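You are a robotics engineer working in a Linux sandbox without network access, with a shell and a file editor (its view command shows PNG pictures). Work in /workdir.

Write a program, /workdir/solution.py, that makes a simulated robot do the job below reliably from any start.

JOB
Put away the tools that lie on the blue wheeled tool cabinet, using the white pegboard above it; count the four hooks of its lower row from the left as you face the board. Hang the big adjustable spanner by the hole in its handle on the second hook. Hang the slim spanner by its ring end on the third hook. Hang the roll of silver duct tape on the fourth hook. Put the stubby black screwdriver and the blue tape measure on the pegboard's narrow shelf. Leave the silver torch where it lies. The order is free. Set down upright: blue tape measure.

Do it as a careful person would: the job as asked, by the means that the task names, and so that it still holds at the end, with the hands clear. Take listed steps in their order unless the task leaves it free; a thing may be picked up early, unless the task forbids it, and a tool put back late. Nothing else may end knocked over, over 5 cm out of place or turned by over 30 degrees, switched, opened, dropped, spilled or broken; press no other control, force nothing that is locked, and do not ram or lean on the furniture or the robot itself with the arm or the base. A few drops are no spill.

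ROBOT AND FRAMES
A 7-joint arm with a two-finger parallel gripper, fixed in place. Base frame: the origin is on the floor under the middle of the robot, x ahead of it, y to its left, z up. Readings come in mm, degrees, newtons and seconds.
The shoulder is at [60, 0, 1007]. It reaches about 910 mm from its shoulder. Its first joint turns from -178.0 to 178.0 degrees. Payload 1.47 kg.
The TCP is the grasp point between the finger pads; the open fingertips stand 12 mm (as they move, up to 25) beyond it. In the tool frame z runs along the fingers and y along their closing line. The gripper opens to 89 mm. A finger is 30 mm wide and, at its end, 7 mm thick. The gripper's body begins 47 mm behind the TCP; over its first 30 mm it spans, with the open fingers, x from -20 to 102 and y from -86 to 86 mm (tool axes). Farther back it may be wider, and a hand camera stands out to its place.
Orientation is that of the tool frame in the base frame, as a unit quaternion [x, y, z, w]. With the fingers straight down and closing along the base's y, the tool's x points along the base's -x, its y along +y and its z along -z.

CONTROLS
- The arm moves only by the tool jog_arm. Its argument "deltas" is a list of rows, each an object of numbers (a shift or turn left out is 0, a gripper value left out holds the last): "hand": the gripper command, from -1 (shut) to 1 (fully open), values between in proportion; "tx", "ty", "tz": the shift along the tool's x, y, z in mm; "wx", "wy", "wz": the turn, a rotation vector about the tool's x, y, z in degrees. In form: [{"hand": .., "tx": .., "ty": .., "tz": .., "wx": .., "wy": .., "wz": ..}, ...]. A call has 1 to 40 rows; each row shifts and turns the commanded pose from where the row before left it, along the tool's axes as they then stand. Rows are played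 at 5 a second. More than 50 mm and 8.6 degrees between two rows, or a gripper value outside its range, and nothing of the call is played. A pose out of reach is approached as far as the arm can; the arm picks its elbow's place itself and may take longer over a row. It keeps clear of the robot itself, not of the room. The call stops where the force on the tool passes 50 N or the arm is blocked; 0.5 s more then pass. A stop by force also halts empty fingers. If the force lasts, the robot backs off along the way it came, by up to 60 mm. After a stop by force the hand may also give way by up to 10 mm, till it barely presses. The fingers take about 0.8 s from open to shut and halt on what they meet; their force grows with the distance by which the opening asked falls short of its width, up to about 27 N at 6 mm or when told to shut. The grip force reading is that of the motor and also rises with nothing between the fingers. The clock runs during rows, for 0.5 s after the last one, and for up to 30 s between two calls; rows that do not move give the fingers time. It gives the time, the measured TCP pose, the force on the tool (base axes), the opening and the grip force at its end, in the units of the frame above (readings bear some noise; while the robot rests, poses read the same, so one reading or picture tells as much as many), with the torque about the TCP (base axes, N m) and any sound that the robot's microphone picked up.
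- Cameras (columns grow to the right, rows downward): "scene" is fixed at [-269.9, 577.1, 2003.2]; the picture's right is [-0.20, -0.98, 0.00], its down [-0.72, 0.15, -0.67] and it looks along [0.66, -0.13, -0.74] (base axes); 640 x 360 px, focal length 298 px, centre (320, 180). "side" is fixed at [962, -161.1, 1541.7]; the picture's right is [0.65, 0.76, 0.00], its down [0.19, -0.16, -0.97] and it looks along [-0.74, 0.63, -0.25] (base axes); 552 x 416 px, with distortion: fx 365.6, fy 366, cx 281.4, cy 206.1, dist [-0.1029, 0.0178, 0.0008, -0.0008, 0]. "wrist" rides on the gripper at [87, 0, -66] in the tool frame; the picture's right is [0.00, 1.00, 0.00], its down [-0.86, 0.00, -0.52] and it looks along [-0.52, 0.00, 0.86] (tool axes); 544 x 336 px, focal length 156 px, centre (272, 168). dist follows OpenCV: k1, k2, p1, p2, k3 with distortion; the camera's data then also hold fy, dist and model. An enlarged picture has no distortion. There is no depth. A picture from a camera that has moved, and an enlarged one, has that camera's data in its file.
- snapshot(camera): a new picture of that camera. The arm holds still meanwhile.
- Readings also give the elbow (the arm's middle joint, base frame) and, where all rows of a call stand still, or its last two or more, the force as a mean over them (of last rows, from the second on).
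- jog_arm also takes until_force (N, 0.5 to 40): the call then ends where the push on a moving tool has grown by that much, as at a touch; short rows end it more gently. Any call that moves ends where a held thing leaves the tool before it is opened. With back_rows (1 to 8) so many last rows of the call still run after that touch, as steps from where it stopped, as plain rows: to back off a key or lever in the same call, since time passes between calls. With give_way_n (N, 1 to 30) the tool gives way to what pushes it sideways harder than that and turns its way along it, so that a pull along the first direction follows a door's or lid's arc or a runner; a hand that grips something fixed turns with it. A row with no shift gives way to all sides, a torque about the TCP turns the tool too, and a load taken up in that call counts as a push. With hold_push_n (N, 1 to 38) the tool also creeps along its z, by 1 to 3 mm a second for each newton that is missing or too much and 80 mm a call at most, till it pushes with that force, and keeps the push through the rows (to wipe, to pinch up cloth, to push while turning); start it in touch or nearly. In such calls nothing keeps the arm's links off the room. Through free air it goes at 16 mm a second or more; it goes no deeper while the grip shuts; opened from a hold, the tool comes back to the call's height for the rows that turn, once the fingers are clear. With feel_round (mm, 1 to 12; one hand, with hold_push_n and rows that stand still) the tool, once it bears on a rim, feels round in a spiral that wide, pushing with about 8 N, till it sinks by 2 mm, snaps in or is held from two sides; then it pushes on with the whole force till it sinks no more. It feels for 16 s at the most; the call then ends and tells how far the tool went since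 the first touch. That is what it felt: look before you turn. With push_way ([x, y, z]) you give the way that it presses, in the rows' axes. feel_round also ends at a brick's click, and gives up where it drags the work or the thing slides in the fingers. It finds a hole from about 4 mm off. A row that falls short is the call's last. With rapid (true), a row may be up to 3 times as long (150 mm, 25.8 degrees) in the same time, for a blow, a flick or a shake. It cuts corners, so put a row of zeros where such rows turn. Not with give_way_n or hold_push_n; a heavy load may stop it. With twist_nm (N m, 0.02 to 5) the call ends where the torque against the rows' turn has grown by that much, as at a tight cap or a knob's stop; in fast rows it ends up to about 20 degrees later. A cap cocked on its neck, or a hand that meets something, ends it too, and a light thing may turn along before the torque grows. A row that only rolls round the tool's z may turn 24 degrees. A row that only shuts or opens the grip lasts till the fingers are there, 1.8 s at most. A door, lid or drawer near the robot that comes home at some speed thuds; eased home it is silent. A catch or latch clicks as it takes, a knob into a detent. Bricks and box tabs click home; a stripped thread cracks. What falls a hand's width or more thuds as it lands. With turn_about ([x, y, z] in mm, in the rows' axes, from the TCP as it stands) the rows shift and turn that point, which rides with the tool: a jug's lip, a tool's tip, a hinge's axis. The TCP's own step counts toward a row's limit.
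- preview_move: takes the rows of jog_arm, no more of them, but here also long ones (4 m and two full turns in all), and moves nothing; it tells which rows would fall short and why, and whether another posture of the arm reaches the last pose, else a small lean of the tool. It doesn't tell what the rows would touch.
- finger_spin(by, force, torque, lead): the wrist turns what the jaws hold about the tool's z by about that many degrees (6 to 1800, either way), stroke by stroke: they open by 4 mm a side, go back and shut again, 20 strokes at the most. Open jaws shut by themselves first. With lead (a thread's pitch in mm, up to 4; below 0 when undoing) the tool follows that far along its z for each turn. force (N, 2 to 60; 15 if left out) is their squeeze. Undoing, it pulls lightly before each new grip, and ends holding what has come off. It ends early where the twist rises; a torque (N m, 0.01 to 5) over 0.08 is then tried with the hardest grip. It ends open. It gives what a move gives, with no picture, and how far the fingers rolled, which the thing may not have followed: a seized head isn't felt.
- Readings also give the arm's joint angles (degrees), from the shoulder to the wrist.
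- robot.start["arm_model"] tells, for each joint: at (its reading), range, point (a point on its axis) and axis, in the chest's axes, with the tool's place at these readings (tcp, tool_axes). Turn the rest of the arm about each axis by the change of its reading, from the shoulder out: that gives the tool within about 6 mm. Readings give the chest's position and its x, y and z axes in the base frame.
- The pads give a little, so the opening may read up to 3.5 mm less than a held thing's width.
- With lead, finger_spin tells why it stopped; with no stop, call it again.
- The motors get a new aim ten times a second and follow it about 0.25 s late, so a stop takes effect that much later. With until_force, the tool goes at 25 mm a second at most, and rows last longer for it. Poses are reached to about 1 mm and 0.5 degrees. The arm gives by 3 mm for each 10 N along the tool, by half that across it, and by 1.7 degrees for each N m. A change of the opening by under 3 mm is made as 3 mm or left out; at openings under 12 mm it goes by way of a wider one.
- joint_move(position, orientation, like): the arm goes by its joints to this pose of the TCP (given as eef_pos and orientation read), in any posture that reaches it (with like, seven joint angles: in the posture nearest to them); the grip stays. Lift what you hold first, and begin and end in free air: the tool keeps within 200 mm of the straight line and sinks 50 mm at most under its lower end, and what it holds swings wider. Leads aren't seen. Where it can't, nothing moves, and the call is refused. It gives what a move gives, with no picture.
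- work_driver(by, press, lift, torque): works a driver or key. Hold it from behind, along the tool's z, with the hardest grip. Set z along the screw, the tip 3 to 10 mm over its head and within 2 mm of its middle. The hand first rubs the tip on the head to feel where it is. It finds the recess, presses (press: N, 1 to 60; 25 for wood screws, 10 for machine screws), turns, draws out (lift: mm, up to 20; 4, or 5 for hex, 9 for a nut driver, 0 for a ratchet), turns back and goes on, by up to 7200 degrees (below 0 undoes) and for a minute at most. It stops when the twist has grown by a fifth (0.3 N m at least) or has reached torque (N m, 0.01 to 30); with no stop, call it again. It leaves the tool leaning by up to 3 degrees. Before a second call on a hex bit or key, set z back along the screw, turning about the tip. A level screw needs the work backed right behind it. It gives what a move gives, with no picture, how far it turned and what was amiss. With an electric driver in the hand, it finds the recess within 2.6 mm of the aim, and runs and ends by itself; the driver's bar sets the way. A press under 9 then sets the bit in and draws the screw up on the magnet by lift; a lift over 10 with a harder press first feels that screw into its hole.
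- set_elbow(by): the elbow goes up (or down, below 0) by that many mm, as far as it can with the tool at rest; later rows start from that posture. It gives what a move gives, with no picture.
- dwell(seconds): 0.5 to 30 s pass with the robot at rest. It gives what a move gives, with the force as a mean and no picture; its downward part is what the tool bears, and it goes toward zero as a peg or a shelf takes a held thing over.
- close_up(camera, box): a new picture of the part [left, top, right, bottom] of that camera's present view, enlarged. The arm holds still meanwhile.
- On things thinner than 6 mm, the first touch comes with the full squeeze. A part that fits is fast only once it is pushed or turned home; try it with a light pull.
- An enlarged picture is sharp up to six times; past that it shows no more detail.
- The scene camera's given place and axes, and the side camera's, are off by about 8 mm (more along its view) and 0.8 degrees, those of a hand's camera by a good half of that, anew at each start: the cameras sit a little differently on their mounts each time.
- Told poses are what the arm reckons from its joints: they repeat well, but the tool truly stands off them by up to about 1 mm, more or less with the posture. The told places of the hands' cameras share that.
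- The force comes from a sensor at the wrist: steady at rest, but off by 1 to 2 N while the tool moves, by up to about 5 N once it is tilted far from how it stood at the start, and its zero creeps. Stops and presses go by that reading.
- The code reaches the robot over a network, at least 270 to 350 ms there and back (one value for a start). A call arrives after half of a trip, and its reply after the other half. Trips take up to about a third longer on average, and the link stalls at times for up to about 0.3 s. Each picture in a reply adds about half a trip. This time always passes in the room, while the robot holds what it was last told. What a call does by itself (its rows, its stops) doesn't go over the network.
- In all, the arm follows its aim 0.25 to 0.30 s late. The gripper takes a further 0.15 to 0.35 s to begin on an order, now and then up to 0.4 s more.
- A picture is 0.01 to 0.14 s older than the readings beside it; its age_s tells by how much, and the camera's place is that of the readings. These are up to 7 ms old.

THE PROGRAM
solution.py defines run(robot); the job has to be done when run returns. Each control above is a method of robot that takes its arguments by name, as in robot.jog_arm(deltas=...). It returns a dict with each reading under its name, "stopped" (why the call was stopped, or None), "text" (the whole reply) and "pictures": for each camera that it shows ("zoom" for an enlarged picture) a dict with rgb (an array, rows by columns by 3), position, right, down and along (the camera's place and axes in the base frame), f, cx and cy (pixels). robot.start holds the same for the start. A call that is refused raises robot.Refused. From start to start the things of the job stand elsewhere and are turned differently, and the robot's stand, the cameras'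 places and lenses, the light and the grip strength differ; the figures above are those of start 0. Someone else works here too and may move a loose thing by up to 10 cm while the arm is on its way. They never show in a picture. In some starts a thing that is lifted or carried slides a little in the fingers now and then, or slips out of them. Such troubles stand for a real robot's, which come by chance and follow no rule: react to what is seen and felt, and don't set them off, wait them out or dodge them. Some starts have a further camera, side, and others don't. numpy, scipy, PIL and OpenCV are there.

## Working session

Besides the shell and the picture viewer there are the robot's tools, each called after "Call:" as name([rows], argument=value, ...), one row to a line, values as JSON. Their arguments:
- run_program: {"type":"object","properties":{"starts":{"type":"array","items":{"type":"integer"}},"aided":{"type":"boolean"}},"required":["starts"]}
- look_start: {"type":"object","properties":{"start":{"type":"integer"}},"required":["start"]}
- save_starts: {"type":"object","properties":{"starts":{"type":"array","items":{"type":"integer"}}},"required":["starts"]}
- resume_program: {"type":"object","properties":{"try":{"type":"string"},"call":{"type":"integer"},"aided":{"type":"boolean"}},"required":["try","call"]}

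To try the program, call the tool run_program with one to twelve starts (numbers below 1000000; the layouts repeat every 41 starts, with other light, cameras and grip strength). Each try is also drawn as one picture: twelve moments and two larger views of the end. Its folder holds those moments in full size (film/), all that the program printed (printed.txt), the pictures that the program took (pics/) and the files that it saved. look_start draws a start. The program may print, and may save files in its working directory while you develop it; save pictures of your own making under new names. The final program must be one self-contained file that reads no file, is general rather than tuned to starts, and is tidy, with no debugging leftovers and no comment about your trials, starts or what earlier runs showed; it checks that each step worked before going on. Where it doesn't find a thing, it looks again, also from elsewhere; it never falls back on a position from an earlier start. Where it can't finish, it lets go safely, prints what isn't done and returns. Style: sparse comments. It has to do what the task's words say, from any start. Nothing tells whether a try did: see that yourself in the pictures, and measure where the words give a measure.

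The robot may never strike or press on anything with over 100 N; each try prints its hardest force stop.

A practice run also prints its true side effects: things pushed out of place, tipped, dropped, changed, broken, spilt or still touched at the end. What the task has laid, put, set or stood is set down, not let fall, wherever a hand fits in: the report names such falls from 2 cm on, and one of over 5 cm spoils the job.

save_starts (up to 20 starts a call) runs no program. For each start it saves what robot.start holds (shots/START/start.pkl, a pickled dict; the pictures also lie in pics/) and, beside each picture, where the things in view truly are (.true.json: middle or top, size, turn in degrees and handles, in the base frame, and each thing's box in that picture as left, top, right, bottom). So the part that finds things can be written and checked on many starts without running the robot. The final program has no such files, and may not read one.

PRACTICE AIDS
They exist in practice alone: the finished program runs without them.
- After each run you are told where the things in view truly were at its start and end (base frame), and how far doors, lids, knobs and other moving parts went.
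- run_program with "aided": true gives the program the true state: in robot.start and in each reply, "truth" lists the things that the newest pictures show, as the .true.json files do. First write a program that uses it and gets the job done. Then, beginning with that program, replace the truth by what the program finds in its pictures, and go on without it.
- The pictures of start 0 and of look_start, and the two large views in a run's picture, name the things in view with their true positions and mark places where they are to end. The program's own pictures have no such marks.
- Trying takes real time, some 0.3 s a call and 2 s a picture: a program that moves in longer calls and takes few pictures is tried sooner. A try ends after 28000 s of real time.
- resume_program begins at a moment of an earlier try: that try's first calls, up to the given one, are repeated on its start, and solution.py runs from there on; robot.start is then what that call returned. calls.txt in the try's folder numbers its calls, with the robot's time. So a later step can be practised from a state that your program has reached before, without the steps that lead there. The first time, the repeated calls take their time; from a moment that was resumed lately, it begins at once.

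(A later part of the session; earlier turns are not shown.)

```bash
cd /workdir/dev; cat src/40_things.py; cat lib.py; cat t_plan.py; cat spy.py; cat elbows.py
```

```text
# ---------------------------------------------------------------- the things

Grip = namedtuple("Grip", "pose width opening cost final")


def hand_at(point, closing, approach):
    return frame(point, axes(approach, np.cross(closing, approach)))


def low_grip(x, floor, reach, width, lean, side):
    """A grip across a lying thing at x, with the fingertips' lowest corner on the floor given."""
    a = np.radians(lean)
    hand = hand_at((0, 0, 0), side * Y, (-np.sin(a), 0, -np.cos(a)))
    ahead = np.clip(reach / np.tan(2 * a), -15, 15) if lean else 0
    corner = 15 * np.sign(hand[2, 0]) if lean else 0
    return frame((x + ahead, 0, floor)) @ hand @ frame((corner, 0, -finger_tip(width)))


def both_sides(points, heights, count):
    return np.vstack([wall(side, heights, count, BRIGHT) for side in (points, np.array(points)[::-1] * (1, -1))])


def hook_bend(hook):
    return hook + (0, -HOOK_REACH, 0)


def onto_shelf(pose):
    return [frame((0, -70, 55)) @ pose, frame((0, 0, 32)) @ pose, pose]


class Thing:
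    """A tool's shape in its own frame, and where it was last seen."""
    handy, symmetric = 0, False

    def __init__(self):
        self.pose, self.placed, self.tries = None, False, 0

    @property
    def telltale(self):
        """The part to look at while it is held."""
        return self.balls[:, :3]

    @property
    def middle(self):
        return self.edges[:, :3].mean(0)

    def looks(self):
        """The ways it may lie on the mat: its edges and its pose before any shift or yaw."""
        return [(self.edges, frame((0, 0, MAT + self.height)))]

    def blocks(self):
        found = []
        yaw = heading(self.pose[:, 0] if abs(self.pose[2, 0]) < 0.7 else self.pose[:, 1])
        for low, high, corner in self.boxes:
            points = moved(turn(2, -yaw) @ self.pose, grid(*zip(low, high)))
            part = block(points.min(0), points.max(0))
            part[:3], part[6], part[7] = spin(2, yaw) @ part[:3], yaw, corner * (self.pose[2, 2] > 0.9)
            found.append(part)
        return found


class Spanner(Thing):
    """Its frame lies in the hole, with x along the handle."""
    telltale = np.array([(-8, 0, 0), (55, 0, 0)])
    leeway = (1.5, 1.5, 4, 4, 3, 2)

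    def looks(self):
        edges, rest = type(self).edges, frame((0, 0, MAT + self.height))
        return [(edges, rest), (placed(np.diag([1, -1, 1, 1]), edges), rest)]

    def grips(self):
        return [Grip(low_grip(self.balance + shift, 0.5 - self.height, 5, self.width, lean, side), self.width, opening,
                     abs(lean - 20) * 1.5 + abs(shift) * 3 + (42 - opening) * 2, side > 0)
                for lean in range(-30, 51, 10) for shift in (0, -12, 10, -24) for side in (1, -1)
                for opening in (self.width + 22, self.width + 10)]

    def goals(self, hooks):
        """From where it shows against the mat: over the hook's tip, round the bend and down the shank."""
        bend = hook_bend(hooks[self.hook])
        found = []
        for tilt in (58, 50, 42):
            stations = [(bend + (0, -180, -125), 95), (bend + TIP_WAY * (TIP_LENGTH + 22), tilt), (bend + TIP_WAY * 7, tilt),
                        (bend + (0, 0, 1), 34), (bend + (0, 8, 0), self.end[1] + 3), (bend + (0, self.end[0], -1), self.end[1])]
            found.append(([frame(p, spin(0, -a) @ axes(-Y, -Z)) for p, a in stations], (58 - tilt) * 4))
        return found


class BigSpanner(Spanner):
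    name, hook = "adjustable spanner", 1
    height, width, balance, play, end = 4.5, 22.0, 101.0, 3.2, (9, 13)
    boxes = [((-12, -13, -4.5), (135, 13, 5), 0), ((128, -29, -4.5), (196, 27, 11), 15)]
    balls = np.array([(x, 0, 0, 12) for x in range(0, 130, 18)]
                     + [(x, y, 3, 12) for x in (145, 165, 184) for y in (-17, 0, 15)], float)
    edges = np.vstack([
        wall(arc(5.5, 360, 0), (3.5, 3.5), 4, BRIGHT), wall(arc(11.2, 90, 270), (2.5, 0), 4, BRIGHT),
        both_sides([(0, -11), (30, -10.4), (60, -10), (90, -10), (108, -10.8), (124, -12.8)], (2.5, 0), 8),
        wall([(139.5, -17.3), (153.5, -22.3), (161.5, -27.3), (171.5, -28.3), (190.5, -13.3)], (9, 2), 3, BRIGHT),
        wall([(190.5, -13.3), (165.5, -3.3), (168.5, 6.7), (195.5, -1.3)], (9, 9), 2, BRIGHT),
        wall([(195.5, 2), (188.5, 16.7), (183.5, 20.7), (160.5, 26.7), (141.5, 23.7), (133.5, 20.7)], (9, 2), 4, BRIGHT)])


class SlimSpanner(Spanner):
    name, hook = "slim spanner", 2
    height, width, balance, play, end = 4.0, 13.0, 82.0, 4.7, (20, 3)
    boxes = [((-11, -11, -4), (140, 11, 5), 0), ((133, -15, -4), (165, 15, 5), 10)]
    balls = np.array([(x, 0, 0, 11) for x in range(0, 140, 17)] + [(150, 0, 0, 15)], float)
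    edges = np.vstack([
        wall(arc(7, 360, 0), (4, 4), 4, BRIGHT), wall(arc(10.5, 50, 310), (4, 2), 5, BRIGHT),
        both_sides([(12, -7.2), (20, -6.5), (45, -6.3), (90, -6.9), (118, -7.7), (134, -9.5)], (1, 0), 8),
        wall([(140, -11), (149, -14.5), (157, -13), (163, -6)], (2, 0), 2, BRIGHT),
        wall([(162, -3.5), (149, -6), (145, 0), (147, 6), (159, 10)], (2, 2), 2, BRIGHT),
        wall([(158, 13), (150, 15.5), (142, 14.5), (136, 10.5)], (2, 0), 2, BRIGHT)])


class DuctTape(Thing):
    name, hook, height, symmetric = "duct tape", 3, 24.0, True
    leeway = (3, 3, 4, 4, 4, 0)
    boxes = [((-58, -58, -24), (58, 58, 24), 58)]
    balls = np.array([(*(spin(2, a) @ (47, 0, z)), 14) for a in range(0, 360, 24) for z in (-12, 12)])
    edges = np.vstack([wall(arc(57.5, 0, 360), (24, -24), 10, BRIGHT), wall(arc(57.5, 0, 360), (24, 24), 8, BRIGHT),
                       wall(arc(38.5, 360, 0), (24, 24), 10, BRIGHT)])

    def grips(self):
        found = []
        for around, lean, side in grid(range(0, 360, 15), range(-40, 41, 10), (1, -1)):
            approach = spin(0, lean) @ -Z
            hand = hand_at(np.array([46.5, 0, 12]) - approach * (8 + abs(lean) / 6), side * X, approach)
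            found.append(Grip(turn(2, around) @ hand, 22, 48, abs(lean) * 4, True))
        return found

    def goals(self, hooks):
        x, _, z = hooks[self.hook]
        found = []
        for roll in range(0, 360, 15):
            R = spin(0, 90) @ spin(2, roll)
            found.append(([frame((x, y, z + up), R) for y, up in ((-150, 5), (-72, 5), (-56, -16), (-56, -34))], 0))
        return found


class ShelfThing(Thing):
    leeway = (7, 7, 2, 1, 3, 10)

    def goals(self, hooks):
        """Places on the shelf, clear of where the spanners hang."""
        found = []
        for yaw in self.shelf_yaws:
            balls = carried(turn(2, yaw), self.balls)
            low, high = (balls[:, :2] - balls[:, 3:]).min(0), (balls[:, :2] + balls[:, 3:]).max(0)
            for x, y in grid((0, -35, 35, -205, 205), (0, -8, 8)):
                play = (SHELF_DEPTH - high[1] + low[1]) / 2 - abs(y)
                aside = min(abs(x - hooks[n][0]) for n in (1, 2)) - (high[0] - low[0]) / 2
                if play > 2 and aside > 35:
                    cost = max(14 - play, 0) * self.fussy + abs(y) + max(55 - aside, 0) * 2 + (abs(x) > 100) * self.outer
                    for roll, pitch in self.cants:
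                        R = spin(2, yaw) @ spin(1, pitch) @ spin(0, roll)
                        T = frame((*((x, SHELF_Y + y) - (low + high) / 2), SHELF_Z + self.height), R)
                        found.append((onto_shelf(T), cost + 2 * abs(roll) + 3 * abs(pitch)))
        return found


class Screwdriver(ShelfThing):
    name, height, fussy, outer, handy = "screwdriver", 16.5, 5, 30, 180
    shelf_yaws = [side * a + b for a in (20, 32, 42, 48, 53) for side in (1, -1) for b in (0, 180)]
    cants = grid((0, -13, 13), (0, -8, 8))
    boxes = [((-22, -18, -16.5), (36, 18, 17), 5), ((30, -4, -4), (73, 4, 4), 0)]
    balls = np.array([(-7, 0, 0, 16.5), (6, 0, 0, 16.5), (22, 0, 0, 14), (45, 0, 0, 4), (58, 0, 0, 4), (69, 0, 0, 3)], float)
    edges = np.vstack([lathe([(-18, 16), (-10, 17.5), (8, 17.5), (21, 13.5), (29, 14.5)], 4, ANY),
                       lathe([(35, 2.8), (55, 2.8)], 3, BRIGHT), lathe([(58, 2.8), (66, 2.3)], 1, ANY),
                       wall([(-20, 10), (-22, 0), (-20, -10)], (8, -8), 2, ANY), wall([(32, -10), (32, 10)], (9, 0), 1, ANY)])

    def grips(self):
        square = [Grip(low_grip(2, 6.5 - self.height, 10, 35, lean, side), 35, opening, abs(lean) * 0.3 + (62 - opening) * 3, True)
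                  for lean in range(-70, 71, 10) for side in (1, -1) for opening in (62, 48)]
        return square + [Grip(turn(0, roll) @ low_grip(2, -6.5, 6.5, 35, lean, side), 35, 47, 150 + abs(lean), False)
                         for roll, lean, side in grid((-18, 18), range(-30, 31, 15), (1, -1))]

    def goals(self, hooks):
        """Where the hand has no room to lean aside, the blade may lie on the shelf's lip."""
        return super().goals(hooks) + [(onto_shelf(frame((x, -35, SHELF_Z + self.height + 1), spin(2, yaw) @ spin(1, pitch))), 250 + pitch)
                                       for x, yaw, pitch in grid((0, -35, 35, -205, 205), (-70, -90, -110), (0, 6))]


class TapeMeasure(ShelfThing):
    name, height, fussy, outer = "tape measure", 33.5, 10, 0
    shelf_yaws, cants = range(0, 360, 10), [(0, 0)]
    boxes = [((-36, -16, -33.5), (36, 16, 33.5), 3)]
    balls = np.array([(x, y, z, 9) for x, z in ((-27, -24), (0, -24), (27, -24), (-26, 2), (26, 2), (-15, 20), (15, 20))
                      for y in (-7, 7)], float)
    edges = np.vstack(
        [placed(turn(0, 90), wall([(36, -32), (35, -12), *arc(34.5, 0, 180, (-0.8, -0.8)), (-34.5, -32), (36, -32)],
                                  (-15.5, 15.5), 14, ANY))]
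        + [placed(frame((-1.5, 0, 0)) @ turn(0, a), wall(arc(27.5, 0, 360), (16, 19), 9, BLUE, True)) for a in (90, -90)]
        + [placed(frame((-1.5, 0, 0)) @ turn(1, 40.5), wall(arc(1, 0, 360) * (10, 8), (35, 37.5), 4, BLUE, True))])

    def looks(self):
        return super().looks() + [(self.edges, frame((0, 0, MAT + 18), spin(0, a))) for a in (90, -90)]

    def grips(self):
        found = []
        for lean, side in grid(range(-90, 91, 10), (1, -1)):
            approach = spin(1, lean) @ -Z
            found += [Grip(hand_at(up * Z - 8 * approach, side * Y, approach), 30, opening,
                           abs(lean) * 0.3 + (60 - opening) * 3 + 2 * up, True) for opening in (60, 46) for up in (0, 11)]
            approach = spin(0, lean) @ -Z
            found += [Grip(hand_at(-5 * Z - back * approach, side * X, approach), 71, OPEN, 40 + abs(lean) * 0.3 + 3 * back, True)
                      for back in (3, 13)]
        return found


class Torch(Thing):
    name, height = "torch", 22.0
    boxes = [((-84, -17, -22), (35, 17, 17), 0), ((30, -23, -22), (84, 23, 23), 0)]
    edges = np.vstack([lathe([(-80, 15), (22, 15), (46, 22), (80, 22)], 8, BRIGHT),
                       wall([(-83, 10), (-83, -10)], (9, 0), 1, BRIGHT), wall([(83, -14), (83, 14)], (15, 0), 1, BRIGHT)])


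import glob,pickle,json,os,sys,time
exec(''.join(open(f).read() for f in sorted(glob.glob('/workdir/dev/src/*.py'))))
np.set_printoptions(precision=2,suppress=True,linewidth=170)
def truth_of(s):
    th={}
    for f in glob.glob(f'/workdir/shots/{s%41}/pics/*.true.json'):
        for t in json.load(open(f))['things']:
            if 'size' in t: th[t['name']]=t
    return th
def true_room(th):
    sh=th['pegboard shelf'];R=spin(2,sh['yaw']);o=np.array(sh['top'])*[1,1,0]
    if R[:,1]@o<0:R=spin(2,sh['yaw']+180)
    return frame(o+R[:,1]*48.7,R)
def load_view(d):
    v=View.__new__(View);v.__dict__.update(d);v.rgb=v.rgb.astype(np.float32);v.free=v.free.astype(np.float32);v.blurred={};v.free[max(int(v.centre[1]+BODY_SLOPE*v.f),0):]=0;return v
def montage(ims,cols,name='/workdir/view/m.png',sc=1):
    h=max(i.shape[0] for i in ims);w=max(i.shape[1] for i in ims);rows=(len(ims)+cols-1)//cols
    M=np.zeros((rows*h,cols*w,3),np.uint8)
    for k,i in enumerate(ims): M[k//cols*h:k//cols*h+i.shape[0],k%cols*w:k%cols*w+i.shape[1]]=np.clip(i,0,255)
    if sc!=1: M=cv2.resize(M,None,fx=sc,fy=sc,interpolation=cv2.INTER_AREA)
    cv2.imwrite(name,M[...,::-1])
def datasets():
    for f in sorted(glob.glob('/workdir/runs/*/data.pkl')):
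        s=int(f.split('start')[1].split('/')[0]);d=pickle.load(open(f,'rb'))
        for k in ('cal','hooks','survey','close'): d[k]=[load_view(v) for v in d.get(k,[])]
        yield s,d
TRUE={'adjustable spanner':('adjustable spanner',(-91.5,1.3)),'slim spanner':('spanner',(-77,-1)),'duct tape':('duct tape',(0,0)),'screwdriver':('stubby screwdriver',(-26,0)),'tape measure':('tape measure',(0,0)),'torch':('torch',(0,0))}
def true_pose(thing,th,room):
    nm,off=TRUE[thing.name]
    t=[v for k,v in th.items() if k==nm or (nm=='torch' and nm in k)]
    if not t: return None
    t=t[0]
    return inv(room)@frame((*t['centre'][:2],MAT+thing.height),spin(2,t['yaw']))@frame((*off,0))
def truth_of(s):
    th={}
    for f in glob.glob(f'/workdir/shots/{s%41}/pics/*.true.json'):
        for t in json.load(open(f))['things']:
            if 'size' in t and not (t['name']=='spanner' and t['centre'][2]<950): th[t['name']]=t
    return th
class Fake:
    def __init__(s,n): s.start=pickle.load(open(f'/workdir/shots/{n}/start.pkl','rb'))

def overlay(view,edges,T,sc=2,crop=True,size=0.01,color=(255,0,0),im=None):
    if im is None: im=cv2.resize(view.rgb*(0.6+0.4*view.free[...,None]),None,fx=sc,fy=sc,interpolation=cv2.INTER_CUBIC).clip(0,255).astype(np.uint8)
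    i,o,seen=outline(edges,T[None],view,size);p=(i[0]+0.5)*sc-0.5
    for q,s in zip(p,seen[0]):
        if s>0.3 and np.abs(q).max()<1e4: cv2.circle(im,(int(q[0]*8),int(q[1]*8)),9,color,-1,cv2.LINE_AA,3)
    if crop:
        lo=np.clip(p.min(0)-25,0,None).astype(int);hi=(p.max(0)+25).astype(int);im=im[lo[1]:max(hi[1],lo[1]+5),lo[0]:max(hi[0],lo[0]+5)]
    return im
def fitbox(im,w,h):
    if im.size==0: return np.zeros((h,w,3),np.uint8)
    k=min(w/im.shape[1],h/im.shape[0]);return cv2.resize(im,None,fx=k*0.999,fy=k*0.999,interpolation=cv2.INTER_AREA if k<1 else cv2.INTER_CUBIC)

def load_log(run):
    L=pickle.load(open(glob.glob(f'/workdir/runs/{run}*/log.pkl')[0],'rb'))
    for d in L['views']:
        v=View.__new__(View);v.__dict__.update(d);v.rgb=cv2.imdecode(d['png'],1).astype(np.float32);v.free=cv2.imdecode(d['free'],0).astype(np.float32);v.blurred={}
        v.th={t['name']:t for t in (d['truth'] or []) if 'size' in t and not (t['name']=='spanner' and t['centre'][2]<950)}
        d['v']=v
    L['V']=[d['v'] for d in L['views']]
    return L
def true_centre(v,name):
    t=v.th.get(TRUE[name][0]);return None if t is None else at(inv(v.room),t['centre'])
exec(open('/workdir/dev/lib.py').read())
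for s in map(int,sys.argv[1:]):
    th=truth_of(s);J=Job(Fake(s));J.arm.room=true_room(th);J.hooks[:,2]=1422
    for t in J.things: t.pose=true_pose(t,th,J.arm.room)
    line=f'{s:2d} me {at(inv(J.arm.room),SHOULDER)[:2].round()} unknown {[t.name[:4] for t in J.things if t.pose is None]}';t0=time.time()
    while True:
        m=J.choose()
        if m is None: break
        _,t,p,turning=m
        t.tries+=1;t.pose=p.goal[-1];t.placed=not turning
        line+=f''' | {"TURN " if turning else ""}{t.name[:4]} {p.cost:.0f}{"@%.0f,%.0f"%(t.pose[0,3],heading(t.pose[:,0])) if isinstance(t,ShelfThing) and not turning else ""}'''
    print(line,'LEFT',[t.name[:4] for t in J.tools if not t.placed and t.pose is not None],f'{time.time()-t0:.0f}s',flush=True)
import sys,re
n=0;lo,hi=(int(sys.argv[2]),int(sys.argv[3])) if len(sys.argv)>3 else (0,1e9);short=len(sys.argv)==3
for l in open(sys.argv[1]+'/spy.txt'):
    if l[0].isdigit(): n=int(l.split()[0])
    if not lo<=n<=hi or 'close_up' in l or 'snapshot' in l: continue
    if short and l[0].isdigit() and l.rstrip().endswith('None []'): continue
    l=re.sub(r"'sum': \{(.*?)\}",lambda m:re.sub(r"'\w+': ","",m.group(1)),l.rstrip())
    l=l.replace("'","").replace(' None []','').replace('jog_arm ','').replace(', ',' ').replace('until_force: ','uf').replace('rows: ','r').replace('-0.0','0').replace('.0 ',' ').replace('.0]',']')
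    l=re.sub(r'stopped in row (\d+): the force on the tool changed.*',r'STOP \1',l);l=re.sub(r'\[-?\d+( -?\d+){6}\] ','',l) if short else l
    print(l[:260])
exec(open('/workdir/dev/lib.py').read())
import re
thr=float(sys.argv[2])
for run in sorted(sum([glob.glob(f'/workdir/runs/{r}*') for r in sys.argv[1].split(',')],[])):
  if not os.path.exists(run+'/log.pkl'): continue
  L=pickle.load(open(run+'/log.pkl','rb'));v=L['views'][-1]
  A=Arm(Fake(0));A.room=v['room'];bl=cabinet_blocks(v['cabinet'])+board_blocks(v['hooks'])
  out=[]
  for l in open(run+'/spy.txt'):
    m=re.match(r'(\d+) (\S+) .*-> [\d.]+ \[.*?\] (\[.*?\]) F',l)
    if not m: continue
    q=np.array(eval(m.group(3)),float);g=A.arm_gap(q,bl)
    if g<thr: out.append(f"   {m.group(1)} {m.group(2)} gap {g:.0f} elbow {links(q)[1][2,3]:.0f} {q.astype(int).tolist()}"+(' LEANT' if 'leant' in l else ''))
  print(os.path.basename(run),at(inv(A.room),SHOULDER).round(),len(out));print('\n'.join(out[:6]))
print(A.limits.T)
```

```bash
cd /workdir/dev; cat src/30_eyes.py src/35_edges.py src/50_find.py
```

```text
# ---------------------------------------------------------------- pictures

HAND_CAMERA = frame((87, 0, -66), axes((-0.5176, 0, 0.8556), Y))
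BODY_SLOPE = 0.76


class View:
    """A picture and its camera's pose in the room."""

    def __init__(self, picture, room=np.eye(4), mount=np.eye(4)):
        self.rgb = np.asarray(picture["rgb"], np.float32)
        self.f, self.centre = picture["f"], np.array([picture["cx"], picture["cy"]]) - 0.5
        self.told = frame(picture["position"], axes(picture["along"], np.array(picture["right"], float)))
        self.pose = inv(room) @ self.told @ mount
        self.free = np.ones(self.rgb.shape[:2], np.float32)
        self.blurred = {}

    @property
    def eye(self):
        return self.pose[:3, 3]

    def project(self, points):
        p = (points - self.eye) @ self.pose[:3, :3]
        return self.centre + self.f * p[..., :2] / np.maximum(p[..., 2:], 1e-2)

    def rays(self, pixels):
        return np.c_[(pixels - self.centre) / self.f, np.ones(len(pixels))]

    def hide(self, balls):
        for ball in balls:
            depth = (ball[:3] - self.eye) @ self.pose[:3, 2]
            if depth > ball[3] + 15:
                stretch = np.linalg.norm(ball[:3] - self.eye) / depth
                middle = tuple(int(v) for v in self.project(ball[:3]))
                cv2.circle(self.free, middle, int(self.f * (ball[3] + 2) * stretch / depth), 0, -1)

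    def tones(self, blur):
        """Log brightness, blueness and the free area, blurred by about that many pixels."""
        blur = 2 ** (np.round(2 * np.log2(max(blur, 0.6))) / 2)
        if blur not in self.blurred:
            rgb = cv2.GaussianBlur(self.rgb, (0, 0), blur)
            self.blurred[blur] = np.dstack([np.log(rgb.mean(2) + 10), blueness(rgb), self.free])
        return self.blurred[blur]

    def flat(self, plane, half, scale, image=None):
        """The picture laid onto a plane's x and y; also where it is valid."""
        x, y = (np.arange(-h, h + 1e-6, scale) for h in half)
        points = plane[:3, 3] + x[None, :, None] * plane[:3, 0] + y[:, None, None] * plane[:3, 1]
        pixels = self.project(points).astype(np.float32)
        image = self.rgb if image is None else image
        return (cv2.remap(image, pixels, None, cv2.INTER_LINEAR, borderMode=cv2.BORDER_REPLICATE),
                cv2.remap(self.free, pixels, None, cv2.INTER_LINEAR) > 0.99)


def blueness(rgb):
    return (rgb[..., 2] - rgb[..., 0]) / (rgb[..., 2] + rgb[..., 0] + 25)


def aimed(eye, target, up=Z, roll=0.0, raise_by=15.0):
    """A tool pose whose camera sees the target somewhat above the fingers."""
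    way = np.subtract(target, eye, dtype=float)
    return frame(eye, axes(way, np.cross(way, up))) @ turn(2, roll) @ turn(0, -raise_by) @ inv(HAND_CAMERA)


class Eyes:
    def __init__(self, arm):
        self.arm, self.mount = arm, np.eye(4)

    def look(self, points=None):
        """A picture of the hand's camera, enlarged to hold the points."""
        arm, whole = self.arm, self.arm.robot.start["pictures"]["wrist"]
        size = np.array(whole["rgb"].shape[1::-1], float)
        zoom = 1.0
        if points is not None:
            p = moved(inv(arm.pose @ HAND_CAMERA), points)
            pixels = np.clip([whole["cx"], whole["cy"]] + whole["f"] * p[:, :2] / np.maximum(p[:, 2:], 1), 0, size)
            low, high = pixels.min(0), pixels.max(0)
            zoom = min(6.0, (size / (high - low + 4)).min())
        if zoom > 1.1:
            half = size / zoom / 2
            middle = np.clip((low + high) / 2, half, size - half)
            box = np.round(np.r_[middle - half, middle + half]).astype(int).tolist()
            picture = arm.robot.close_up(camera="wrist", box=box)["pictures"]["zoom"]
        else:
            picture = arm.robot.snapshot(camera="wrist")["pictures"]["wrist"]
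        view = View(picture, arm.room, self.mount)
        view.hide(carried(arm.pose, hand_balls(arm.width)))
        view.free[max(int(view.centre[1] + BODY_SLOPE * view.f), 0):] = 0
        return view


def find_cabinet(view, near, reach, scale, yaws):
    """The blue rim around the dark mat, searched about a frame: its pose and a score."""
    half = np.array([reach, reach])
    rgb, seen = view.flat(near @ frame((0, 0, MAT + RIM_HEIGHT)), half, scale)
    blue = (np.clip(blueness(rgb) * 5, 0, 1) * seen).astype(np.float32)
    dark = (rgb.mean(2) < 0.42 * np.percentile(view.rgb.mean(2), 80)) * (1 - blue) * seen
    steps = np.arange(-440, 441, scale)
    spots = np.stack(np.meshgrid(steps, steps), -1)

    def match(yaw):
        out = (np.abs(spots @ spin(2, yaw)[:2, :2]) - CABINET).max(-1)

        def band(middle, width):
            weight = np.exp(-((out - middle) / width) ** 2)
            return (weight / weight.sum()).astype(np.float32)

        score = (cv2.filter2D(blue, -1, band(-5, 7) - band(-30, 12), borderType=cv2.BORDER_CONSTANT)
                 + cv2.filter2D(dark, -1, band(-35, 18) - band(20, 14), borderType=cv2.BORDER_CONSTANT))
        row, column = np.unravel_index(score.argmax(), score.shape)
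        return float(score.max()), yaw, np.array([column, row]) * scale - half

    best = max((match(yaw) for yaw in yaws), key=lambda m: m[0])
    score, yaw, middle = max((match(best[1] + d) for d in np.arange(-2, 2.1, 0.5)), key=lambda m: m[0])
    return near @ frame((*middle, 0), spin(2, yaw)), score


def peg_holes(view):
    """Pixels of the pegboard's holes."""
    plane, half = frame((0, 0, 1500), spin(0, 90)), np.array([430.0, 230.0])
    rgb, seen = view.flat(plane, half, 1.0)
    grey = rgb.mean(2)
    board = cv2.medianBlur(grey.astype(np.uint8), 21).astype(np.float32)
    spot = cv2.GaussianBlur((board - grey) / (board + 5), (0, 0), 2.2)
    if seen.sum() < 1000:
        return np.zeros((0, 2))
    plain = ndimage.minimum_filter(board * seen, 25, mode="constant") > 0.65 * np.percentile(board[seen], 80)
    points = []
    for row, column in np.argwhere((spot == ndimage.maximum_filter(spot, 15)) & (spot > 0.08) & plain):
        weight = np.clip(spot[row - 8:row + 9, column - 8:column + 9] - 0.4 * spot[row, column], 0, None)
        points.append((*(np.array(ndimage.center_of_mass(weight))[::-1] + (column - 8, row - 8) - half), 0))
    points = moved(plane, np.reshape(points, (-1, 3)))
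    return view.project(points[unit(points - view.eye)[:, 1] > 0.6])


def fit_board(views, room):
    """From the lattice of holes: the room frame, the hand camera's true mount, one hole's x and z, and the misfit."""
    rays = [view.rays(peg_holes(view)) for view in views]
    if min(len(r) for r in rays) < 25:
        return room, np.eye(4), None, np.inf

    def board(x):
        return room @ twist([0, x[6], 0, 0, 0, x[7]])

    def hits(x, i):
        T = inv(board(x)) @ views[i].told @ twist(x[:6])
        d = rays[i] @ T[:3, :3].T
        return (T[:3, 3] - d * T[1, 3] / d[:, 1:2])[:, ::2] - x[8:]

    def wave(x, i):
        return np.exp(2j * np.pi * hits(x, i) / PEG_PITCH).mean(0)

    def misfit(x, cells):
        e = np.concatenate([hits(x, i) - c for i, c in enumerate(cells)]).ravel()
        return np.r_[e / (1 + e * e) ** 0.25, x[:3] / 4, x[3:6] / 0.4]

    tries = [np.r_[np.zeros(6), g, 0, 0] for g in grid(np.arange(-60, 61, 3), np.arange(-4, 4.1, 0.5))]
    x = max(tries, key=lambda x: sum(np.abs(wave(x, i)).sum() for i in range(len(views))))
    x[8:] = np.angle(wave(x, 0)) / (2 * np.pi) * PEG_PITCH
    for n in list(range(1, len(views) + 1)) + [len(views)]:
        cells = [np.round(hits(x, i) / PEG_PITCH - np.angle(wave(x, i)) / (2 * np.pi)) * PEG_PITCH for i in range(n)]
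        fit = least_squares(misfit, x, args=(cells,))
        x = fit.x
    return board(x), twist(x[:6]), x[8:], np.median(np.abs(fit.fun))


# ---------------------------------------------------------------- fitting shapes to pictures

# An edge sample is a row: two points (the one farther out makes the outline), the edge's tangent and outward
# normal, a radius, the way it must face to be seen, and its kind. Four samples in a row make one stretch.
DARK, ANY, BRIGHT, BLUE = -1, 0, 1, 2
Sighting = namedtuple("Sighting", "pose score sight")


def along(points, count):
    points = np.asarray(points, float)
    run = np.r_[0, np.cumsum(np.linalg.norm(np.diff(points, axis=0), axis=1))]
    marks = (np.arange(4 * count) + 0.5) / (4 * count) * run[-1]
    spot = [np.stack([np.interp(marks + d, run, p) for p in points.T], 1) for d in (-0.7, 0, 0.7)]
    return spot[1], unit(spot[2] - spot[0])


def samples(a, b, tangent, normal, radius, facing, kind):
    columns = a, b, tangent, normal, np.reshape(radius, (-1, 1)), facing, [kind]
    return np.hstack([np.broadcast_to(c, (len(a), np.shape(c)[-1])) for c in columns]).astype(np.float32)


def wall(points, heights, count, kind, boss=False):
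    """The side of an outline that has the material on its left. A boss stands on a body that hides it from below."""
    spots, tangent = along(np.c_[points, np.zeros(len(points))], count)
    normal = np.cross(tangent, Z)
    return samples(spots + heights[0] * Z, spots + heights[1] * Z, tangent, normal - boss * 0.3 * Z, 0,
                   boss * unit(Z + normal / 3), kind)


def arc(radius, first, last, middle=(0, 0)):
    a = np.radians(np.linspace(first, last, 40))
    return np.stack([np.cos(a), np.sin(a)], 1) * radius + middle


def lathe(profile, count, kind):
    """Both sides of a body of revolution about x."""
    spots, _ = along(profile, count)
    axis = np.outer(spots[:, 0], X)
    return np.vstack([samples(axis, axis, X, s * Y, spots[:, 1], 0 * Z, kind) for s in (1, -1)])


def rod(a, b, radius, count):
    way = np.subtract(b, a, dtype=float)
    T = frame(a, axes(np.cross(way, X), way))
    return placed(T, lathe([(0, radius), (np.linalg.norm(way), radius)], count, DARK))


def placed(T, edges):
    edges = edges.copy()
    for i in (0, 3, 6, 9, 13):
        edges[:, i:i + 3] = edges[:, i:i + 3] @ T[:3, :3].T + (i < 6) * T[:3, 3]
    return edges


def outline(edges, poses, view, size):
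    """Pixels just inside and outside of each edge at each pose, and how well the edge faces the camera."""
    camera = (inv(poses) @ view.pose).astype(np.float32)
    eye, R = camera[:, None, :3, 3], camera[:, :3, :3]
    a, b = edges[:, :3] - eye, edges[:, 3:6] - eye
    ray = unit(a)
    out = np.cross(edges[:, 6:9], ray)
    seen = np.clip(np.linalg.norm(out, axis=-1) * 4 - 1, 0, 1)
    if edges[:, 13:16].any():
        seen *= np.where(edges[:, 13:16].any(1), np.clip(-5 * (ray * edges[:, 13:16]).sum(-1) - 0.3, 0, 1), 1)
    out = unit(out) * np.where((out * edges[:, 9:12]).sum(-1, keepdims=True) < 0, -1, 1).astype(np.float32)
    spot = (np.where((b * out).sum(-1, keepdims=True) > 0, b, a) + edges[:, 12:13] * out) @ R
    step = size * out @ R
    inside, outside = ((view.centre + view.f * p[..., :2] / np.maximum(p[..., 2:], 1)).astype(np.float32)
                       for p in (spot - step, spot + step))
    return inside, outside, seen * (spot[..., 2] > 10)


def agreement(edges, poses, views, size, signed):
    """For each pose, how well the edges show in the views (0 to 1), and what share of them is in sight."""
    total, weight, sight = 0, 1e-3, 0
    kind = edges[::4, 16] * (signed | (edges[::4, 16] == BLUE))
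    full = np.stack([np.select([kind == BRIGHT, kind == DARK], [0.5, 0.3], 0.16), np.full(len(kind), 0.15)], 1).repeat(4, 0)
    for view in views:
        scale = view.f / np.linalg.norm(at(poses[0], edges[0, :3]) - view.eye)
        pixels = max(size * scale, 0.9)
        inside, outside, seen = outline(edges, poses, view, pixels / scale)
        image = view.tones(pixels / 2)
        inside, outside = (cv2.remap(image, p, None, cv2.INTER_LINEAR) for p in (inside, outside))
        seen = seen * (inside[..., 2] > 0.99) * (outside[..., 2] > 0.99)
        step = np.tanh((inside - outside)[..., :2] / full)
        step = (np.where(kind.repeat(4) == BLUE, step[..., 1], step[..., 0]) * seen).reshape(len(poses), -1, 4).sum(2)
        total = total + np.where(kind == ANY, np.abs(step), step * np.sign(kind)).sum(1)
        weight, sight = weight + seen.sum(1), np.maximum(sight, seen)
    return total / (weight + 0.1 * len(edges)), sight.mean(1)


def settle(edges, start, views, spread, signed, pivot=np.eye(4), sizes=(3.0, 0.6), crowd=600, trust=0.0):
    """Search about a pose, by the given spread in the pivot's axes, for the best fit: that pose and its score."""
    spread, keep = np.array(spread, float), 24
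    tries = rng.normal(size=(crowd, 6))
    tries[0] = 0
    for n, size in enumerate(np.geomspace(*sizes, 14)):
        poses = pivot @ twist(tries * spread) @ inv(pivot) @ start
        score = agreement(edges, poses, views, size, signed)[0] - trust * (tries ** 2).sum(1)
        order = np.argsort(-score)[:keep]
        best = tries[order]
        a, b, c = (rng.random((3, 130)) ** 1.5 * keep).astype(int)
        tries = np.vstack([best, best[a] + 0.6 * (best[b] - best[c]) + rng.normal(size=(130, 6)) * 0.25 * 0.75 ** n])
    pose = poses[order[0]]
    score, sight = agreement(edges, pose[None], views, max(1.2, sizes[1]), signed)
    return Sighting(pose, float(score[0]), float(sight[0]))


def refit(edges, pose, views, spread, signed, pivot, margin):
    """The fit right at a pose, unless one farther off is better by a margin."""
    near = settle(edges, pose, views, np.minimum(spread, 0.5), signed, pivot, (1.5, 0.6), 100, 0.01)
    far = settle(edges, pose, views, spread, signed, pivot, crowd=1200, trust=0.006)
    return far if far.score > near.score + margin else near



# ---------------------------------------------------------------- finding things

SCALE = 2.0


def mat_map(views, cabinet, height, channel):
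    """What all the views agree on at a height over the cabinet: how bright or how blue it is there."""
    half, layers = CABINET + 16, []
    for view in views:
        tones, seen = view.flat(cabinet @ frame((0, 0, height)), half, SCALE, view.tones(1))
        if seen.sum() > 500:
            value = tones[..., 0] - np.percentile(tones[..., 0][seen], 30) if channel == BRIGHT else tones[..., 1] * 3.5
            layers.append(np.where(seen, np.clip((value - 0.3) / 0.45, 0, 1), np.nan))
    return np.nan_to_num(np.fmin.reduce(layers + [np.full(seen.shape, np.nan)]), nan=0.3).astype(np.float32)


def peaks(score, count):
    tops = np.argwhere(score == ndimage.maximum_filter(score, 13))
    return tops[np.argsort(-score[tuple(tops.T)])[:count]]


def bright_seeds(edges, rest, views, cabinet):
    """Likely poses of a thing with bright parts, by sliding its outline over the mat."""
    edges = placed(rest, edges[edges[:, 16] == BRIGHT])
    bright = cv2.GaussianBlur(mat_map(views, cabinet, edges[:, 2].mean(), BRIGHT), (0, 0), 0.7)
    middle = edges[:, :3].mean(0) * (1, 1, 0)
    spots = np.vstack([edges[:, :3] - middle + (edges[:, 12:13] + d) * edges[:, 9:12] for d in (-2.5, 3.5)])
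    size, yaws, scores = int(np.linalg.norm(spots[:, :2], axis=1).max() / SCALE) + 2, np.arange(0, 360, 4), []
    for yaw in yaws:
        cells = np.round(spots @ spin(2, yaw)[:2].T / SCALE).astype(int) + size
        kernel = np.zeros((2 * size + 1,) * 2, np.float32)
        np.add.at(kernel, (cells[:, 1], cells[:, 0]), np.repeat([1, -1], len(edges)))
        scores.append(cv2.filter2D(bright, -1, kernel, borderType=cv2.BORDER_REPLICATE))
    scores = np.array(scores)
    found = []
    for row, column in peaks(scores.max(0), 3):
        for flip in (0, 180):
            spot = np.array([column, row]) * SCALE - CABINET - 16
            found.append(cabinet @ frame((*spot, 0), spin(2, yaws[scores[:, row, column].argmax()] + flip)) @ frame(-middle) @ rest)
    return found


def blue_seeds(edges, rest, views, cabinet):
    """Likely poses of a thing with blue parts, from the blue that is not the cabinet's rim."""
    found = []
    for view in views:
        blue = np.minimum(view.tones(1)[..., 1], 0.3) * view.free
        rays = view.rays(np.argwhere(blue > 0.13)[:, ::-1]) @ view.pose[:3, :3].T
        low, high = (moved(inv(cabinet), view.eye + rays * (z - view.eye[2]) / np.minimum(rays[:, 2:], -1e-3))[:, :2]
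                     for z in (MAT + RIM_HEIGHT / 2, MAT + 38))
        keep = (np.abs((np.abs(low) - CABINET).max(1) + 5) > 16) & (np.abs(high) < CABINET + 10).all(1)
        found.append((high[keep], np.full(keep.sum(), 1 / view.f ** 2)))
    spots, weights = (np.concatenate(part) for part in zip(*found))
    counts = np.histogram2d(*spots.T, [np.arange(-h - 12, h + 13, 4) for h in CABINET], weights=weights)[0]
    seeds = []
    for cell in peaks(ndimage.gaussian_filter(counts, 4), 2):
        tries = grid(range(-28, 29, 4), range(-28, 29, 4), range(0, 360, 12))
        poses = cabinet @ frame(np.c_[tries[:, :2] + cell * 4 - CABINET - 10, tries[:, :1] * 0], spin(2, tries[:, 2])) @ rest
        near = [v for v in views if agreement(edges, poses[len(poses) // 2][None], [v], 3, True)[1] > 0.2][:3]
        if near:
            seeds += list(poses[np.argsort(-agreement(edges[::2][:len(edges) // 8 * 4], poses, near, 3.5, True)[0])[:3]])
    return seeds


def on_mat(edges, pose, views, spread=4.0):
    """The best fit near a pose, sliding and turning on the mat."""
    pivot = frame(at(pose, edges[:, :3].mean(0)))
    views = [v for v in views if agreement(edges, pose[None], [v], 3, True)[1] > 0.1]
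    if not views:
        return Sighting(pose, 0, 0)
    return settle(edges, pose, views, (spread, spread, 0, 0, 0, spread), True, pivot, crowd=int(40 * spread))


def is_inside(thing, pose, cabinet):
    return pose is not None and (np.abs(at(inv(cabinet) @ pose, thing.middle)[:2]) < CABINET - 12).all()


def search(thing, views, cabinet):
    """The best sighting of a thing anywhere on the mat, and the edges it shows."""
    found = [(Sighting(None, 0, 0), thing.edges)]
    for edges, rest in thing.looks():
        seeds = (blue_seeds if BLUE in edges[:, 16] else bright_seeds)(edges, rest, views, cabinet)
        if seeds:
            rough = agreement(edges, np.array(seeds), views, 3, True)[0]
            found += [(on_mat(edges, seeds[n], views), edges) for n in np.argsort(-rough)[:3] if rough[n] > 0.6 * rough.max()]
        if max(f[0].score for f in found) > 0.6 and not isinstance(thing, Spanner):
            break
    return max(found, key=lambda f: f[0].score * is_inside(thing, f[0].pose, cabinet))


def without(views, things):
    """The views with some things blanked out."""
    views = [copy.copy(view) for view in views]
    for view in views:
        view.free, view.blurred = view.free.copy(), {}
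        for thing in things:
            _, pixels, seen = outline(thing.edges, thing.pose[None], view, 3)
            if (seen > 0).mean() > 0.4:
                cv2.fillConvexPoly(view.free, cv2.convexHull(np.clip(pixels[seen > 0], -3000, 3000).astype(np.int32)), 0)
    return views


def hook_edges(prongs, reach):
    """A hook's frame lies on the board, level with its bend."""
    parts = []
    for x in prongs:
        bend = np.array([x, -reach, 0])
        parts += [rod((x, -10, (10 - reach) * 0.07), bend, 2.3, 5), rod(bend + 2 * TIP_WAY, bend + TIP_LENGTH * TIP_WAY, 2.3, 3)]
    return np.vstack(parts)


HOOK_ROW = np.vstack([hook_edges(HOOK_XS[1:3], HOOK_REACH), hook_edges(HOOK_XS[3] + np.array([-11.5, 11.5]), HOOK_REACH + 11)])
RIM = np.vstack([wall(grid((-1, 1), (-1, 1))[order] * (CABINET - inset), (MAT + RIM_HEIGHT, MAT), 40, BLUE)
                 for order, inset in (([0, 2, 3, 1, 0], 0), ([0, 1, 3, 2, 0], RIM_WIDTH))])


def find_hook_row(views, hole):
    """The middle of the lower row, from its three free hooks and the lattice they sit in; also a score."""
    x, z = hole + (PEG_PITCH / 2, HOOK_RISE)
    cells = grid(range(-3, 4), [0], range(-4, 5)) + np.round(np.array([-x, 0, SHELF_Z + 190 - z]) / PEG_PITCH)
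    tries = cells * PEG_PITCH + (x, 0, z)
    score = agreement(HOOK_ROW, frame(tries), views, 2, True)[0]
    return tries[score.argmax()], score.max()
```

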